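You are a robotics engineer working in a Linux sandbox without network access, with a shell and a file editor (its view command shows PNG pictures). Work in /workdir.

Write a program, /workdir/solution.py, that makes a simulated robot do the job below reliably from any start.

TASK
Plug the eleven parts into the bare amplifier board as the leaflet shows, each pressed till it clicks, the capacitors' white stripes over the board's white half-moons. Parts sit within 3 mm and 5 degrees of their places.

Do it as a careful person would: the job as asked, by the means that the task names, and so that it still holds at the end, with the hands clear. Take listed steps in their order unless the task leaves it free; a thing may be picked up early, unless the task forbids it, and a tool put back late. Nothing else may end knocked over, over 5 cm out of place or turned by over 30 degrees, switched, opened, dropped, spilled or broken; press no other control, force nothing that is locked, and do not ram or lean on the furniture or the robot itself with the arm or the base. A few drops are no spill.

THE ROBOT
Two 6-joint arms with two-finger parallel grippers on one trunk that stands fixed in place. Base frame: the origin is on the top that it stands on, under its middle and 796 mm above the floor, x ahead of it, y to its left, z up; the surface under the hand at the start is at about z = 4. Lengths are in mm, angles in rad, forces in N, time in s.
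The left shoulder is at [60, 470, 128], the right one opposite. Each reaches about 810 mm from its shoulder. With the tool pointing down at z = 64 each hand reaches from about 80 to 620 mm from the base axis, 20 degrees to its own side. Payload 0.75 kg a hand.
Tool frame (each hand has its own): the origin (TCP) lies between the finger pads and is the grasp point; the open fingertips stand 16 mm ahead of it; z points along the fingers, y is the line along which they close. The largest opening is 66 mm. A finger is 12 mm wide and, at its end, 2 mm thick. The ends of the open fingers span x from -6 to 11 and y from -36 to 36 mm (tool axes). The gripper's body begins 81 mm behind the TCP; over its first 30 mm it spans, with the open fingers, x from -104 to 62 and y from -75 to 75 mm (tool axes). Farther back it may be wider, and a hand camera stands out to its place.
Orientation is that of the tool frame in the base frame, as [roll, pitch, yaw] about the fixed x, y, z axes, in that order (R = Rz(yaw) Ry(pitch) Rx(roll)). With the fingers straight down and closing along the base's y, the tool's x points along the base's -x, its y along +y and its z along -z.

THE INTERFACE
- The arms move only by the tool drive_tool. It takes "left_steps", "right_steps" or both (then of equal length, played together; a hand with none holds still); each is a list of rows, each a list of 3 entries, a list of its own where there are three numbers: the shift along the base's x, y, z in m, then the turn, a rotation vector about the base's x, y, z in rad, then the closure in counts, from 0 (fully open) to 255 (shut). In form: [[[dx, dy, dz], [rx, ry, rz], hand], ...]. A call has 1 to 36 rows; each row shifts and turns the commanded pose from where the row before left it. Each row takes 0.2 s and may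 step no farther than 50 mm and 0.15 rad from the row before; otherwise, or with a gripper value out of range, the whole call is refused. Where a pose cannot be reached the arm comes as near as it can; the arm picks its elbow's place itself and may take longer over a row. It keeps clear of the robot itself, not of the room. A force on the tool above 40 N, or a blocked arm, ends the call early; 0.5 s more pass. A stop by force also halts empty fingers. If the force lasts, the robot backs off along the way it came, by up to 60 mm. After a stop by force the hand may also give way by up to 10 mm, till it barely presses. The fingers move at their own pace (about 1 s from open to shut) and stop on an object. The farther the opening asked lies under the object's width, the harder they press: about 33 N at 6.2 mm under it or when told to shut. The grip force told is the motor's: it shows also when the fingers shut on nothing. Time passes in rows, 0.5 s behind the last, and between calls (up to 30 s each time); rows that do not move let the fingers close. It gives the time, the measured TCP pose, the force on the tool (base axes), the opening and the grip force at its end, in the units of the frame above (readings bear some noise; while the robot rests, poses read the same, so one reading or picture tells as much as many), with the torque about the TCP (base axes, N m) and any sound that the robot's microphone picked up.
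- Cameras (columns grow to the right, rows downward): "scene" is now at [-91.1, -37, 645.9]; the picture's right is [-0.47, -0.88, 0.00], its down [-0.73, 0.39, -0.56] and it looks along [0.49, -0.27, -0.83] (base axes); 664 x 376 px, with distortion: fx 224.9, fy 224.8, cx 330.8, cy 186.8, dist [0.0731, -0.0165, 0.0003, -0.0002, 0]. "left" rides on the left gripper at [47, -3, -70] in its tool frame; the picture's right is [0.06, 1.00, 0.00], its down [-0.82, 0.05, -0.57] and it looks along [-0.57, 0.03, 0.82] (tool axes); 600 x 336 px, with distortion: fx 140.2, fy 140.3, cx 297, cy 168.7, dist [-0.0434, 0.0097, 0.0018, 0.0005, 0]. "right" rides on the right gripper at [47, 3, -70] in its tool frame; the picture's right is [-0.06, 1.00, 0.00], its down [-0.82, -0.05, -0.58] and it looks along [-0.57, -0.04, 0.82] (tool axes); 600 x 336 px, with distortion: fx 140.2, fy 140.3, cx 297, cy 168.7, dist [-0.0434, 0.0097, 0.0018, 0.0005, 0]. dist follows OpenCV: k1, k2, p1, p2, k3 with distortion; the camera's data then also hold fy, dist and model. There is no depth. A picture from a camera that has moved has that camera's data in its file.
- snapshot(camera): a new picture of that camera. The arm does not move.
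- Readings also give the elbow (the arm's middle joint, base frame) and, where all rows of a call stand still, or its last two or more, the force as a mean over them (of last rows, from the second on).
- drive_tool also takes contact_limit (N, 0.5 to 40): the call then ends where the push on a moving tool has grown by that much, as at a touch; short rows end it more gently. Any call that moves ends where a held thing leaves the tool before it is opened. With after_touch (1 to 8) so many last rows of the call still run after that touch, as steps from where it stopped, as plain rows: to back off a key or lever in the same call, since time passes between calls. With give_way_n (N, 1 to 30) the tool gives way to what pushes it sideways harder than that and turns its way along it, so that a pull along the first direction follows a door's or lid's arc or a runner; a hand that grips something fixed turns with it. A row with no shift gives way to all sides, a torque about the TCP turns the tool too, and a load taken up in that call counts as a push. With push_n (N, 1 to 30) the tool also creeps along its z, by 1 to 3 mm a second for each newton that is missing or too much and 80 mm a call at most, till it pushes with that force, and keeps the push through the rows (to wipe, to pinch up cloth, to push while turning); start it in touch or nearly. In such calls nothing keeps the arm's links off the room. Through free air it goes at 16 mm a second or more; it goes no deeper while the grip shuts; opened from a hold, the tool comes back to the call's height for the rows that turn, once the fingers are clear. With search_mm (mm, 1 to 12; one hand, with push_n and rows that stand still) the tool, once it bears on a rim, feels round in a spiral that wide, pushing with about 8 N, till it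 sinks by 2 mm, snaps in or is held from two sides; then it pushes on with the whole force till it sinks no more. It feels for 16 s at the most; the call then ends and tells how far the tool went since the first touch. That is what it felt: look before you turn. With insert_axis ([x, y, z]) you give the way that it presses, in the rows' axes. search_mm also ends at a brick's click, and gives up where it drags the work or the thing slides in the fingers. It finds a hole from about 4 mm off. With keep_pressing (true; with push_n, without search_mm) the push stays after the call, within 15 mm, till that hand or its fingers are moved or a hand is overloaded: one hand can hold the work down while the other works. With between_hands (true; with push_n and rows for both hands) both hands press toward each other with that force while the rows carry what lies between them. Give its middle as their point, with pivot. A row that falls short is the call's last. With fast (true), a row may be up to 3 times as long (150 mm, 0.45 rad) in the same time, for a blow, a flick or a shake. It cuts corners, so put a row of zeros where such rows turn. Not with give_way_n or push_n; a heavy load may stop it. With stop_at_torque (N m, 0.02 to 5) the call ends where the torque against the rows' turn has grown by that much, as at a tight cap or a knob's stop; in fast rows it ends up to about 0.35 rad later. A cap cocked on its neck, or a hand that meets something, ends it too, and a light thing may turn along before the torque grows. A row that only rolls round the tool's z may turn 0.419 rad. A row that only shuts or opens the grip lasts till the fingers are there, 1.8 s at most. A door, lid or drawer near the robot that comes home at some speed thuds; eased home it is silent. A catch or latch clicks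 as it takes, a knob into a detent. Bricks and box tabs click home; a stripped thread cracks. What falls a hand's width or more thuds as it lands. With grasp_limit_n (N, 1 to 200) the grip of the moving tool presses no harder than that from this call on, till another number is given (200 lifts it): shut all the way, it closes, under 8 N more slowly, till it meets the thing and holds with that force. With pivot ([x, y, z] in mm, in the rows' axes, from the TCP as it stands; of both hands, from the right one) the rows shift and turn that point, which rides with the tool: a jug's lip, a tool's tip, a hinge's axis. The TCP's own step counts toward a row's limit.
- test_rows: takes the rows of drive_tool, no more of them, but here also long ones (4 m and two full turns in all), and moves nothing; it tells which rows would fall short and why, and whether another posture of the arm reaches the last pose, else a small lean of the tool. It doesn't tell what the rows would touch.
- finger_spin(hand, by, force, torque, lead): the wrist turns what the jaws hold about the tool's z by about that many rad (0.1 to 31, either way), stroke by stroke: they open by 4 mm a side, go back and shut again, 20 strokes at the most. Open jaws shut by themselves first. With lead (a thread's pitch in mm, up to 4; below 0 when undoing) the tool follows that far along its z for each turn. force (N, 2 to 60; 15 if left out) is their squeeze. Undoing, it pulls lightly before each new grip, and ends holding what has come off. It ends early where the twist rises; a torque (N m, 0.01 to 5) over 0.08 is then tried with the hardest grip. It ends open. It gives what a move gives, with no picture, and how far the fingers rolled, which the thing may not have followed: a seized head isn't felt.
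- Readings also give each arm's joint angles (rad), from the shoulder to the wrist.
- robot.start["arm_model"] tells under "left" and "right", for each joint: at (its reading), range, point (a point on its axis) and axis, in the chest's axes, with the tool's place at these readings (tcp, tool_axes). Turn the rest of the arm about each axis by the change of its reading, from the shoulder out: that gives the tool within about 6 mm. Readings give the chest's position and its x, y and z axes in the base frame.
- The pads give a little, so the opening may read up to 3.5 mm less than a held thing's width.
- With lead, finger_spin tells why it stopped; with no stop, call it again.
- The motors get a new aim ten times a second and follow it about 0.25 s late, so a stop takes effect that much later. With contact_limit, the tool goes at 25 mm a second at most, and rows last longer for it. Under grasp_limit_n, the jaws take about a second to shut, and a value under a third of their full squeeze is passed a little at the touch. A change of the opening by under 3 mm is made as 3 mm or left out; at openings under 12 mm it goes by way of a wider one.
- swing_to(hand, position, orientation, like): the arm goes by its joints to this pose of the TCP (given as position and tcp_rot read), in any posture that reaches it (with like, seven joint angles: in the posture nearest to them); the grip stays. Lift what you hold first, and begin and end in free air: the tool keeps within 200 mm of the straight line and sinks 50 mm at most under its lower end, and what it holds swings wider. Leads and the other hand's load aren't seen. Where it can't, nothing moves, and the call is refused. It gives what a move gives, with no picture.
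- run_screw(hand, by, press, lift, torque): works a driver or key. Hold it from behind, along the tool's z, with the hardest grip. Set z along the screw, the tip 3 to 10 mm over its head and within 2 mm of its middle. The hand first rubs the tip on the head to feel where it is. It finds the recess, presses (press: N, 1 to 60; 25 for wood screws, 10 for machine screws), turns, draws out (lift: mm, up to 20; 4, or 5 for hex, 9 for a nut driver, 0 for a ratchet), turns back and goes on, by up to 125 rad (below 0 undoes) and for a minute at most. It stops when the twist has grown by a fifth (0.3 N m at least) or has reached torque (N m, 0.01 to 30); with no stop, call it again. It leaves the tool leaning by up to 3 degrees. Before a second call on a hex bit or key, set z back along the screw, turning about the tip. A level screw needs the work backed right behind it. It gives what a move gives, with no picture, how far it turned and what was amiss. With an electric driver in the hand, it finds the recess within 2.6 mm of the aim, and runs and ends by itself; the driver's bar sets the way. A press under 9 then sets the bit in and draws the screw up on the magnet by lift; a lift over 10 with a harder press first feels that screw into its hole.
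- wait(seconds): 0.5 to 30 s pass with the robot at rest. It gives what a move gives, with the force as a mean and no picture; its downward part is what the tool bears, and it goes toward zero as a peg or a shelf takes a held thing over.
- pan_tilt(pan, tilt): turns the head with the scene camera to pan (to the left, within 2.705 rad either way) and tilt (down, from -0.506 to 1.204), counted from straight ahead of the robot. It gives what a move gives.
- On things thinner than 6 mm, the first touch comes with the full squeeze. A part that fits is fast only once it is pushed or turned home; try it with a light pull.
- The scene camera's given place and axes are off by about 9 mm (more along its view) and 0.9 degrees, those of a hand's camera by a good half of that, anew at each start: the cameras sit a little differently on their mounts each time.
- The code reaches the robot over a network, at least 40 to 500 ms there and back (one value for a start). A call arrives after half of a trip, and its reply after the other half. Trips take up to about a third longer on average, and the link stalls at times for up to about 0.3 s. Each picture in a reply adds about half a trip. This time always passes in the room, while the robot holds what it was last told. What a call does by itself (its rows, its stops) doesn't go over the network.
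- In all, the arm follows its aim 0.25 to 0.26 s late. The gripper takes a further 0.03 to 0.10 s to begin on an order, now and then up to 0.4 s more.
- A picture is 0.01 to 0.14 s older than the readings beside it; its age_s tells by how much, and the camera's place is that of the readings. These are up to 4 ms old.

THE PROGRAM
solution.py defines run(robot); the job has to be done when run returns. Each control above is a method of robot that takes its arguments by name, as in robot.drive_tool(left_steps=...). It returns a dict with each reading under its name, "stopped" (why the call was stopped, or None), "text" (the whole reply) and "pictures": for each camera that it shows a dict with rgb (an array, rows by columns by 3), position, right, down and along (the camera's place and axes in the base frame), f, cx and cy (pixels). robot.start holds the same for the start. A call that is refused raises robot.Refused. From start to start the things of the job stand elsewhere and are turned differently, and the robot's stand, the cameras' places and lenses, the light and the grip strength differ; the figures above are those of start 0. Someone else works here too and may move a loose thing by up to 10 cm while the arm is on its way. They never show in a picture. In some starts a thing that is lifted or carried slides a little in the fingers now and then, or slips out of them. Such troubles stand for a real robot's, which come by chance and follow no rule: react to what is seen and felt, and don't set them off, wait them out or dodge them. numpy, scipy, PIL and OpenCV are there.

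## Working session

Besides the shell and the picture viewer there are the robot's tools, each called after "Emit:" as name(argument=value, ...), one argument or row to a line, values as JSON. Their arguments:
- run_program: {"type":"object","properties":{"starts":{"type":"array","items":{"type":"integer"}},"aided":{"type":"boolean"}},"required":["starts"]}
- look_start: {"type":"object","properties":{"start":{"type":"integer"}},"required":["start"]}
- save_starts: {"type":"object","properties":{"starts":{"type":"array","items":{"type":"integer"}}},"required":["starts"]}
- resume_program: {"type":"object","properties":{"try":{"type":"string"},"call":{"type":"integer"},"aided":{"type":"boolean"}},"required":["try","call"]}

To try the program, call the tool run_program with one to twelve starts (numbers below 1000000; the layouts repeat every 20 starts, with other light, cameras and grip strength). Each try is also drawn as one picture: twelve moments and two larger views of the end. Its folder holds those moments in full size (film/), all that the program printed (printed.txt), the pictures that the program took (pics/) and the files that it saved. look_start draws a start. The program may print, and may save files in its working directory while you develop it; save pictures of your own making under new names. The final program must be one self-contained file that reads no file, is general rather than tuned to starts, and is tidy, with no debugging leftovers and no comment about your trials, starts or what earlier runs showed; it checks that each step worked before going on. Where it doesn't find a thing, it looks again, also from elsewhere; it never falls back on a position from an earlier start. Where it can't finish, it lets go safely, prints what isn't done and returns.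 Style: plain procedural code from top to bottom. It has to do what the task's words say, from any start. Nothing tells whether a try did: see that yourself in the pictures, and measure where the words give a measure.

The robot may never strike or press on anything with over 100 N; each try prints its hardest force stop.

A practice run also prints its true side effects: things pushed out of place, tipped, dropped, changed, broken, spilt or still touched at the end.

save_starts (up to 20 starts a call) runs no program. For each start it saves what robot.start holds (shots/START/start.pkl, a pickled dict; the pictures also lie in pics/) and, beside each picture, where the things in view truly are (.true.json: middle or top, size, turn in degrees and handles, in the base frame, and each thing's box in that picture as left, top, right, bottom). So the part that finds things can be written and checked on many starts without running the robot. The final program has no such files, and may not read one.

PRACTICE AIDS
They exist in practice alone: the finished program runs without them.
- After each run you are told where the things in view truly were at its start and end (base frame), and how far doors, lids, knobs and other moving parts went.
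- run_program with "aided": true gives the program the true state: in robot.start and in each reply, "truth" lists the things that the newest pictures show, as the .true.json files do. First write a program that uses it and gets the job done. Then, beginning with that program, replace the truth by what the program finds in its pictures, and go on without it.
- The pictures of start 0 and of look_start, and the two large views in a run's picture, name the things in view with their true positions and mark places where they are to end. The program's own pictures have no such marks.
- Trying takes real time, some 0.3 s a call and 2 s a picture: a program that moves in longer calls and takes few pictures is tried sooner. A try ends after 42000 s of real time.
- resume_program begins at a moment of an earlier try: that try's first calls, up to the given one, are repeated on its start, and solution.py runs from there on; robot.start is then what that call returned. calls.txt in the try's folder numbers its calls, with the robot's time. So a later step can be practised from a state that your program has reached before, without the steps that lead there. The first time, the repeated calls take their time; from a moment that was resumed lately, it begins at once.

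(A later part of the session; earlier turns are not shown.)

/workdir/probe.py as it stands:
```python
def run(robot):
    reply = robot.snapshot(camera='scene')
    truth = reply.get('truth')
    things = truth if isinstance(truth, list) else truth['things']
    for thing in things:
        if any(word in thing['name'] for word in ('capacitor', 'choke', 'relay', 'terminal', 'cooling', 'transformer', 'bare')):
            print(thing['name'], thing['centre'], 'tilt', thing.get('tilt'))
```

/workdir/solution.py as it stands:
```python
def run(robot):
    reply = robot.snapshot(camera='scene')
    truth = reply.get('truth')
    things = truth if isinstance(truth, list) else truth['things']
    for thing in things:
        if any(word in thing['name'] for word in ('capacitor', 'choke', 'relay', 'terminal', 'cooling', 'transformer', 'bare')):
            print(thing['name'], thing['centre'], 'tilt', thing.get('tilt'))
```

```bash
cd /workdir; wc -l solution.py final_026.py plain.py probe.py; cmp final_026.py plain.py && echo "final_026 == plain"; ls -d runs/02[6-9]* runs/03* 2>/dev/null
```

```text
     7 solution.py
  2445 final_026.py
  2445 plain.py
     7 probe.py
  4904 total
final_026 == plain
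runs/026_start240
runs/026_start241
runs/026_start242
runs/026_start243
runs/026_start244
runs/026_start245
runs/026_start246
runs/026_start247
runs/026_start248
runs/026_start249
runs/026_start250
runs/026_start251
runs/027_start243
```

Emit:
resume_program(
  try="026_start248",
  call=619,
  aided=true,
)

```text
start 248: the program ran to its end; ended at 1363 s after 1 calls; force stops 0; side effects: none; picture: runs/028_start248/film.png
truly, at the start (base frame, mm): bare amplifier board in its holder middle [357.0, -205.0, 16.0], turned -90.0 degrees; yellow transformer middle [387.0, 45.0, 25.0], turned -90.0 degrees; tall black striped capacitor middle [386.0, -352.0, 29.0], turned 90.0 degrees; tall black striped capacitor middle [387.0, -55.0, 29.0], turned -90.0 degrees; upright cooling block middle [387.0, -452.0, 27.0], turned -90.0 degrees; copper choke coil middle [387.0, -402.0, 23.0], turned -90.0 degrees; red film capacitor middle [283.0, 55.0, 9.0], turned -92.0 degrees; short blue striped capacitor middle [239.0, 18.0, 7.0], turned 147.0 degrees; orange speaker relay middle [328.0, -19.0, 22.0], turned 90.0 degrees; orange speaker relay middle [326.0, -377.0, 22.0], turned -90.0 degrees; green terminal block middle [296.0, -89.0, 10.0], turned -18.0 degrees; green terminal block middle [327.0, -429.0, 21.0], turned -90.0 degrees; teal soldering iron middle [419.0, 400.0, 19.0], turned 0.0 degrees; white slotted parts stand middle [357.0, -403.0, 10.0], turned -90.0 degrees; soldering iron rest top [425.0, 400.0, 3.0], turned -90.0 degrees; multimeter range dial middle [363.0, -553.0, 42.0], turned to 0.0 degrees (shut -120.0, open 80.0)
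truly, at the end (base frame, mm): bare amplifier board in its holder middle [357.0, -205.0, 16.0], turned -90.0 degrees; yellow transformer middle [393.0, -147.0, 34.0], turned -90.0 degrees; tall black striped capacitor middle [393.0, -233.0, 38.0], turned -90.0 degrees; tall black striped capacitor middle [393.0, -195.0, 38.0], turned -90.0 degrees; upright cooling block middle [393.0, -271.0, 36.0], turned 90.0 degrees; copper choke coil middle [357.0, -147.0, 32.0], turned -90.0 degrees; red film capacitor middle [357.0, -196.0, 32.0], turned 90.0 degrees; short blue striped capacitor middle [357.0, -252.0, 33.0], turned -90.0 degrees; orange speaker relay middle [321.0, -144.0, 31.0], turned 90.0 degrees; orange speaker relay middle [321.0, -184.0, 31.0], turned -90.0 degrees; green terminal block middle [321.0, -269.0, 30.0], turned 90.0 degrees; green terminal block middle [321.0, -225.0, 30.0], turned -90.0 degrees; soldering iron cord middle [273.0, 303.0, 9.0]; black test lead middle [238.0, -458.0, 3.0]; blue test lead middle [265.0, -463.0, 3.0]; blue rag middle [329.0, 280.0, 15.0], its own corners [[360.0, 342.0, 1.0], [445.0, 224.0, 21.0], [342.0, 255.0, 38.0], [226.0, 386.0, 4.0]], 27% lying open
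truly, parts that move: multimeter range dial turns from -120 (shut) to 80 (open) degrees: 0 at the start, 0 to 0 on the way, 0 at the end; desoldering pump plunger slides from 0 (shut) to 85 (open) mm: -0 at the start, -0 to -0 on the way, -0 at the end
bare amplifier board in its holder [357.0, -205.0, 16.0] tilt 0
yellow transformer [393.0, -147.0, 34.0] tilt 0
tall black striped capacitor [393.0, -233.0, 38.0] tilt 2
tall black striped capacitor [393.0, -195.0, 38.0] tilt 0
upright cooling block [393.0, -271.0, 36.0] tilt 0
copper choke coil [357.0, -147.0, 32.0] tilt 0
red film capacitor [357.0, -196.0, 32.0] tilt 1
short blue striped capacitor [357.0, -252.0, 33.0] tilt 1
orange speaker relay [321.0, -144.0, 31.0] tilt 0
orange speaker relay [321.0, -184.0, 31.0] tilt 0
green terminal block [321.0, -269.0, 30.0] tilt 0
green terminal block [321.0, -225.0, 30.0] tilt 0
```

Emit:
resume_program(
  try="026_start242",
  call=441,
  aided=true,
)

```text
start 242: the program ran to its end; ended at 947 s after 1 calls; force stops 0; side effects: none; picture: runs/029_start242/film.png
truly, at the start (base frame, mm): bare amplifier board in its holder middle [357.0, -105.0, 16.0], turned -90.0 degrees; yellow transformer middle [387.0, 145.0, 25.0], turned -90.0 degrees; tall black striped capacitor middle [387.0, -255.0, 29.0], turned 90.0 degrees; tall black striped capacitor middle [282.0, 85.0, 12.0], turned -125.0 degrees; upright cooling block middle [387.0, -355.0, 27.0], turned -90.0 degrees; copper choke coil middle [387.0, -305.0, 23.0], turned -90.0 degrees; red film capacitor middle [327.0, 95.0, 23.0], turned -90.0 degrees; short blue striped capacitor middle [387.0, 95.0, 24.0], turned 90.0 degrees; orange speaker relay middle [327.0, 145.0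, 22.0], turned -90.0 degrees; orange speaker relay middle [327.0, -279.0, 22.0], turned -90.0 degrees; green terminal block middle [327.0, 45.0, 21.0], turned -90.0 degrees; green terminal block middle [327.0, -331.0, 21.0], turned -90.0 degrees; pink slotted parts stand middle [357.0, 95.0, 10.0], turned -90.0 degrees; amplifier leaflet middle [513.0, -37.0, 147.0], turned -90.0 degrees; white slotted parts stand middle [357.0, -305.0, 10.0], turned -90.0 degrees; solder spool middle [471.0, -295.0, 26.0], turned -65.0 degrees
truly, at the end (base frame, mm): bare amplifier board in its holder middle [357.0, -105.0, 16.0], turned -90.0 degrees; yellow transformer middle [393.0, -47.0, 34.0], turned -90.0 degrees; tall black striped capacitor middle [393.0, -96.0, 38.0], turned -90.0 degrees; tall black striped capacitor middle [393.0, -133.0, 38.0], turned -90.0 degrees; upright cooling block middle [393.0, -171.0, 36.0], turned 90.0 degrees; copper choke coil middle [357.0, -47.0, 32.0], turned 90.0 degrees; red film capacitor middle [357.0, -96.0, 32.0], turned -90.0 degrees; short blue striped capacitor middle [357.0, -151.0, 33.0], turned -90.0 degrees; orange speaker relay middle [321.0, -82.0, 31.0], turned -90.0 degrees; orange speaker relay middle [321.0, -44.0, 31.0], turned -90.0 degrees; green terminal block middle [321.0, -169.0, 30.0], turned 89.0 degrees; green terminal block middle [321.0, -125.0, 30.0], turned -90.0 degrees; black test lead middle [238.0, -358.0, 3.0]; blue test lead middle [265.0, -363.0, 3.0]; soldering iron cord middle [273.0, 403.0, 9.0]; blue rag middle [329.0, 380.0, 15.0], its own corners [[360.0, 442.0, 1.0], [444.0, 324.0, 21.0], [342.0, 355.0, 38.0], [225.0, 486.0, 4.0]], 27% lying open
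truly, parts that move: multimeter range dial turns from -120 (shut) to 80 (open) degrees: 0 at the start, 0 to 0 on the way, 0 at the end; desoldering pump plunger slides from 0 (shut) to 85 (open) mm: -0 at the start, -0 to -0 on the way, -0 at the end
bare amplifier board in its holder [357.0, -105.0, 16.0] tilt 0
yellow transformer [393.0, -47.0, 34.0] tilt 0
tall black striped capacitor [393.0, -96.0, 38.0] tilt 0
tall black striped capacitor [393.0, -133.0, 38.0] tilt 0
upright cooling block [393.0, -171.0, 36.0] tilt 0
copper choke coil [357.0, -47.0, 32.0] tilt 0
red film capacitor [357.0, -96.0, 32.0] tilt 2
short blue striped capacitor [357.0, -151.0, 33.0] tilt 0
orange speaker relay [321.0, -82.0, 31.0] tilt 0
orange speaker relay [321.0, -44.0, 31.0] tilt 1
green terminal block [321.0, -169.0, 30.0] tilt 0
green terminal block [321.0, -125.0, 30.0] tilt 0
```

Emit:
resume_program(
  try="026_start240",
  call=536,
  aided=true,
)

```text
start 240: the program ran to its end; ended at 1249 s after 1 calls; force stops 0; side effects: none; picture: runs/030_start240/film.png
truly, at the start (base frame, mm): bare amplifier board in its holder middle [357.0, -105.0, 16.0], turned -90.0 degrees; yellow transformer middle [387.0, 145.0, 25.0], turned -90.0 degrees; tall black striped capacitor middle [387.0, -255.0, 29.0], turned 90.0 degrees; tall black striped capacitor middle [387.0, 45.0, 29.0], turned -90.0 degrees; upright cooling block middle [387.0, -355.0, 27.0], turned -90.0 degrees; copper choke coil middle [387.0, -305.0, 23.0], turned -90.0 degrees; red film capacitor middle [262.0, 68.0, 13.0], turned -25.0 degrees; short blue striped capacitor middle [427.0, 49.0, 11.0], turned 116.0 degrees; orange speaker relay middle [276.0, 145.0, 9.0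], turned 88.0 degrees; orange speaker relay middle [327.0, -279.0, 22.0], turned -90.0 degrees; green terminal block middle [327.0, 45.0, 21.0], turned -90.0 degrees; green terminal block middle [327.0, -331.0, 21.0], turned -90.0 degrees; pink slotted parts stand middle [357.0, 95.0, 10.0], turned -90.0 degrees; amplifier leaflet middle [513.0, -37.0, 147.0], turned -90.0 degrees; cream power strip middle [409.0, 253.0, 17.0], turned -147.0 degrees; red test probe middle [269.0, -64.0, 6.0], turned 87.0 degrees
truly, at the end (base frame, mm): bare amplifier board in its holder middle [357.0, -105.0, 16.0], turned -90.0 degrees; yellow transformer middle [393.0, -47.0, 34.0], turned -90.0 degrees; tall black striped capacitor middle [393.0, -96.0, 38.0], turned -90.0 degrees; tall black striped capacitor middle [393.0, -134.0, 38.0], turned -90.0 degrees; upright cooling block middle [393.0, -171.0, 36.0], turned 90.0 degrees; copper choke coil middle [357.0, -47.0, 32.0], turned 90.0 degrees; red film capacitor middle [357.0, -96.0, 32.0], turned -90.0 degrees; short blue striped capacitor middle [357.0, -152.0, 33.0], turned -90.0 degrees; orange speaker relay middle [321.0, -83.0, 31.0], turned 90.0 degrees; orange speaker relay middle [321.0, -44.0, 31.0], turned -90.0 degrees; green terminal block middle [321.0, -169.0, 30.0], turned 89.0 degrees; green terminal block middle [321.0, -125.0, 30.0], turned -90.0 degrees; black test lead middle [238.0, -358.0, 3.0]; blue test lead middle [265.0, -363.0, 3.0]; soldering iron cord middle [273.0, 403.0, 9.0]; blue rag middle [329.0, 380.0, 15.0], its own corners [[360.0, 442.0, 1.0], [445.0, 324.0, 21.0], [342.0, 355.0, 38.0], [226.0, 486.0, 4.0]], 27% lying open
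truly, parts that move: multimeter range dial turns from -120 (shut) to 80 (open) degrees: 0 at the start, 0 to 0 on the way, 0 at the end; desoldering pump plunger slides from 0 (shut) to 85 (open) mm: -0 at the start, -0 to -0 on the way, -0 at the end
bare amplifier board in its holder [357.0, -105.0, 16.0] tilt 0
yellow transformer [393.0, -47.0, 34.0] tilt 0
tall black striped capacitor [393.0, -96.0, 38.0] tilt 1
tall black striped capacitor [393.0, -134.0, 38.0] tilt 0
upright cooling block [393.0, -171.0, 36.0] tilt 0
copper choke coil [357.0, -47.0, 32.0] tilt 0
red film capacitor [357.0, -96.0, 32.0] tilt 0
short blue striped capacitor [357.0, -152.0, 33.0] tilt 1
orange speaker relay [321.0, -83.0, 31.0] tilt 0
orange speaker relay [321.0, -44.0, 31.0] tilt 0
green terminal block [321.0, -169.0, 30.0] tilt 0
green terminal block [321.0, -125.0, 30.0] tilt 0
```

Emit:
resume_program(
  try="026_start251",
  call=666,
  aided=true,
)

```text
start 251: the program ran to its end; ended at 1661 s after 1 calls; force stops 0; side effects: none; picture: runs/031_start251/film.png
truly, at the start (base frame, mm): bare amplifier board in its holder middle [359.0, -96.0, 16.0], turned -92.0 degrees; yellow transformer middle [387.0, 145.0, 25.0], turned -90.0 degrees; tall black striped capacitor middle [387.0, -255.0, 29.0], turned 90.0 degrees; tall black striped capacitor middle [227.0, 71.0, 9.0], turned 164.0 degrees; upright cooling block middle [387.0, -355.0, 27.0], turned -90.0 degrees; copper choke coil middle [387.0, -305.0, 23.0], turned -90.0 degrees; red film capacitor middle [327.0, 95.0, 23.0], turned -90.0 degrees; short blue striped capacitor middle [429.0, 76.0, 11.0], turned -79.0 degrees; orange speaker relay middle [259.0, 106.0, 8.0],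 turned -22.0 degrees; orange speaker relay middle [327.0, -279.0, 22.0], turned -90.0 degrees; green terminal block middle [327.0, 45.0, 21.0], turned -90.0 degrees; green terminal block middle [327.0, -331.0, 21.0], turned -90.0 degrees; solder spool middle [471.0, -295.0, 26.0], turned -65.0 degrees; white slotted parts stand middle [357.0, -305.0, 10.0], turned -90.0 degrees; multimeter range dial middle [363.0, -453.0, 42.0], turned to 0.0 degrees (shut -120.0, open 80.0); desoldering pump plunger middle [489.0, -411.0, 21.0], slid to -0.0 (shut 0.0, open 85.0)
truly, at the end (base frame, mm): bare amplifier board in its holder middle [359.0, -96.0, 16.0], turned -92.0 degrees; yellow transformer middle [397.0, -40.0, 34.0], turned -92.0 degrees; tall black striped capacitor middle [395.0, -88.0, 38.0], turned -92.0 degrees; tall black striped capacitor middle [394.0, -126.0, 38.0], turned -92.0 degrees; upright cooling block middle [392.0, -164.0, 36.0], turned 88.0 degrees; copper choke coil middle [361.0, -38.0, 32.0], turned -92.0 degrees; red film capacitor middle [359.0, -86.0, 32.0], turned 88.0 degrees; short blue striped capacitor middle [357.0, -143.0, 33.0], turned -92.0 degrees; orange speaker relay middle [324.0, -74.0, 31.0], turned -92.0 degrees; orange speaker relay middle [325.0, -34.0, 31.0], turned -92.0 degrees; green terminal block middle [320.0, -159.0, 30.0], turned -93.0 degrees; green terminal block middle [322.0, -115.0, 30.0], turned -92.0 degrees; black test lead middle [238.0, -358.0, 3.0]; blue test lead middle [265.0, -363.0, 3.0]; soldering iron cord middle [273.0, 403.0, 9.0]; blue rag middle [329.0, 380.0, 15.0], its own corners [[360.0, 442.0, 1.0], [444.0, 324.0, 21.0], [342.0, 355.0, 38.0], [225.0, 486.0, 4.0]], 27% lying open
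truly, parts that move: multimeter range dial turns from -120 (shut) to 80 (open) degrees: 0 at the start, 0 to 0 on the way, 0 at the end; desoldering pump plunger slides from 0 (shut) to 85 (open) mm: -0 at the start, -0 to -0 on the way, -0 at the end
bare amplifier board in its holder [359.0, -96.0, 16.0] tilt 0
yellow transformer [397.0, -40.0, 34.0] tilt 0
tall black striped capacitor [395.0, -88.0, 38.0] tilt 0
tall black striped capacitor [394.0, -126.0, 38.0] tilt 0
upright cooling block [392.0, -164.0, 36.0] tilt 0
copper choke coil [361.0, -38.0, 32.0] tilt 0
red film capacitor [359.0, -86.0, 32.0] tilt 0
short blue striped capacitor [357.0, -143.0, 33.0] tilt 0
orange speaker relay [324.0, -74.0, 31.0] tilt 0
orange speaker relay [325.0, -34.0, 31.0] tilt 1
green terminal block [320.0, -159.0, 30.0] tilt 0
green terminal block [322.0, -115.0, 30.0] tilt 0
```

```bash
cd /workdir && cp final_026.py solution.py && cmp solution.py runs/026_start240/solution.py && echo "solution.py restored"
```

```text
solution.py restored
```

```bash
cd /workdir; cmp solution.py final_026.py && cmp solution.py runs/026_start250/solution.py && echo "solution.py is the tested program"; wc -l solution.py; grep -n "^import\|^from" solution.py; grep -n -i "open(\|pickle\|truth\|np\.load\|imread\|imwrite\|todo\|debug\|run0[0-9]" solution.py; grep -n "print(" solution.py; cat runs/026_*/printed.txt | wc -c
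```

```text
solution.py is the tested program
2445 solution.py
5:import itertools
7:import cv2
8:import numpy as np
9:from scipy.ndimage import map_coordinates
10:from scipy.spatial import ConvexHull
11:from scipy.spatial.transform import Rotation
622:def board_print():
643:BOARD_PRINT = board_print()
2429:        print('Not done: the board was not made out, so no part is plugged in.')
2437:                print('Broke off at a', SITES[site][0], '-', trouble)
2442:        print('Not done. Not plugged in:', ', '.join(SITES[site][0] for site in open_sites()))
2445:            print('Not done: a', part['shape']['kind'], 'is plugged in, but was not seen to stand straight.')
0
```

View /workdir/runs/026_start250/film.png

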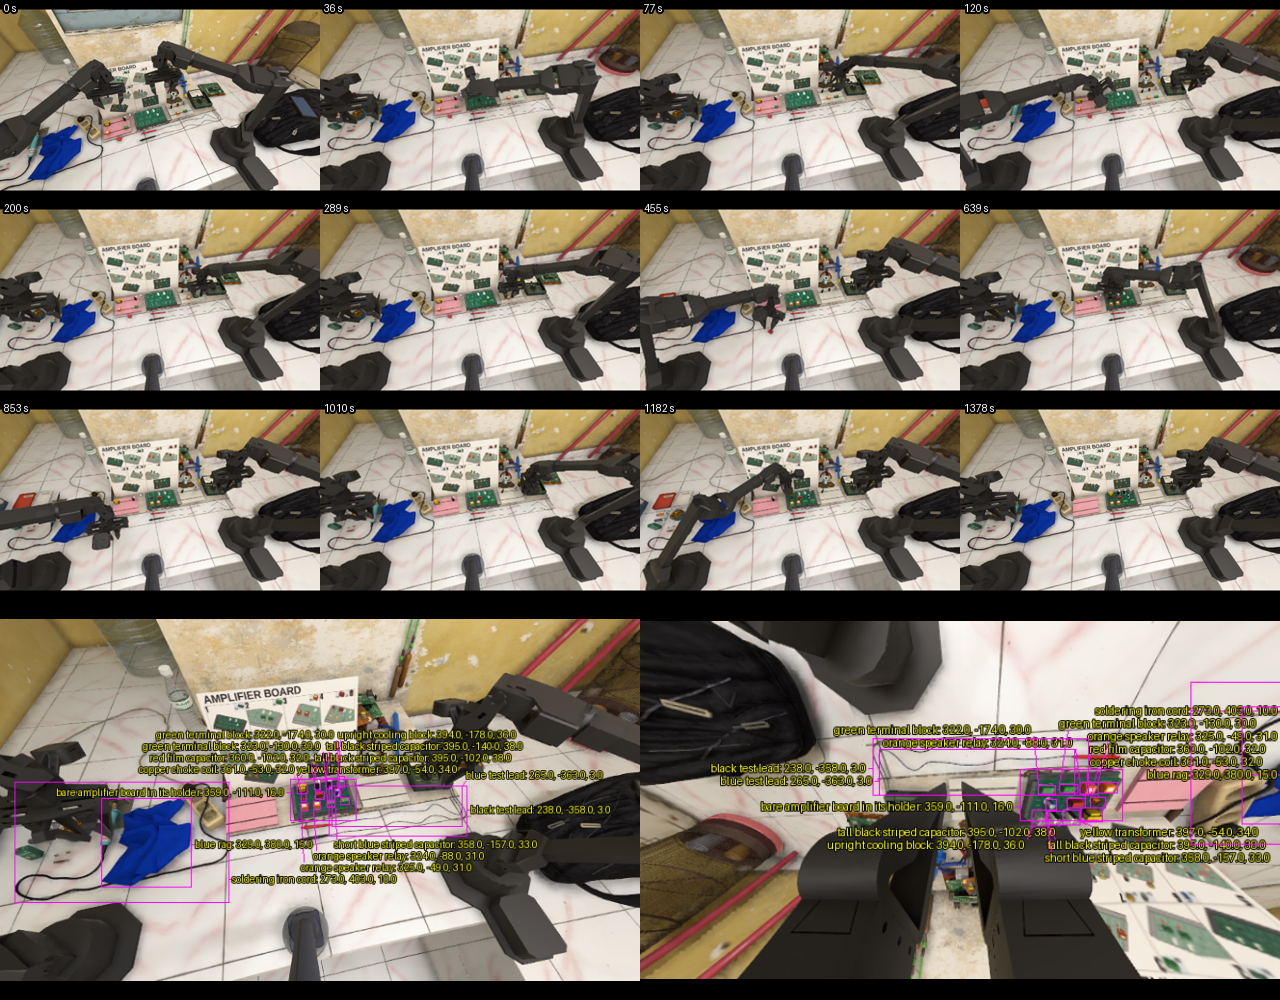

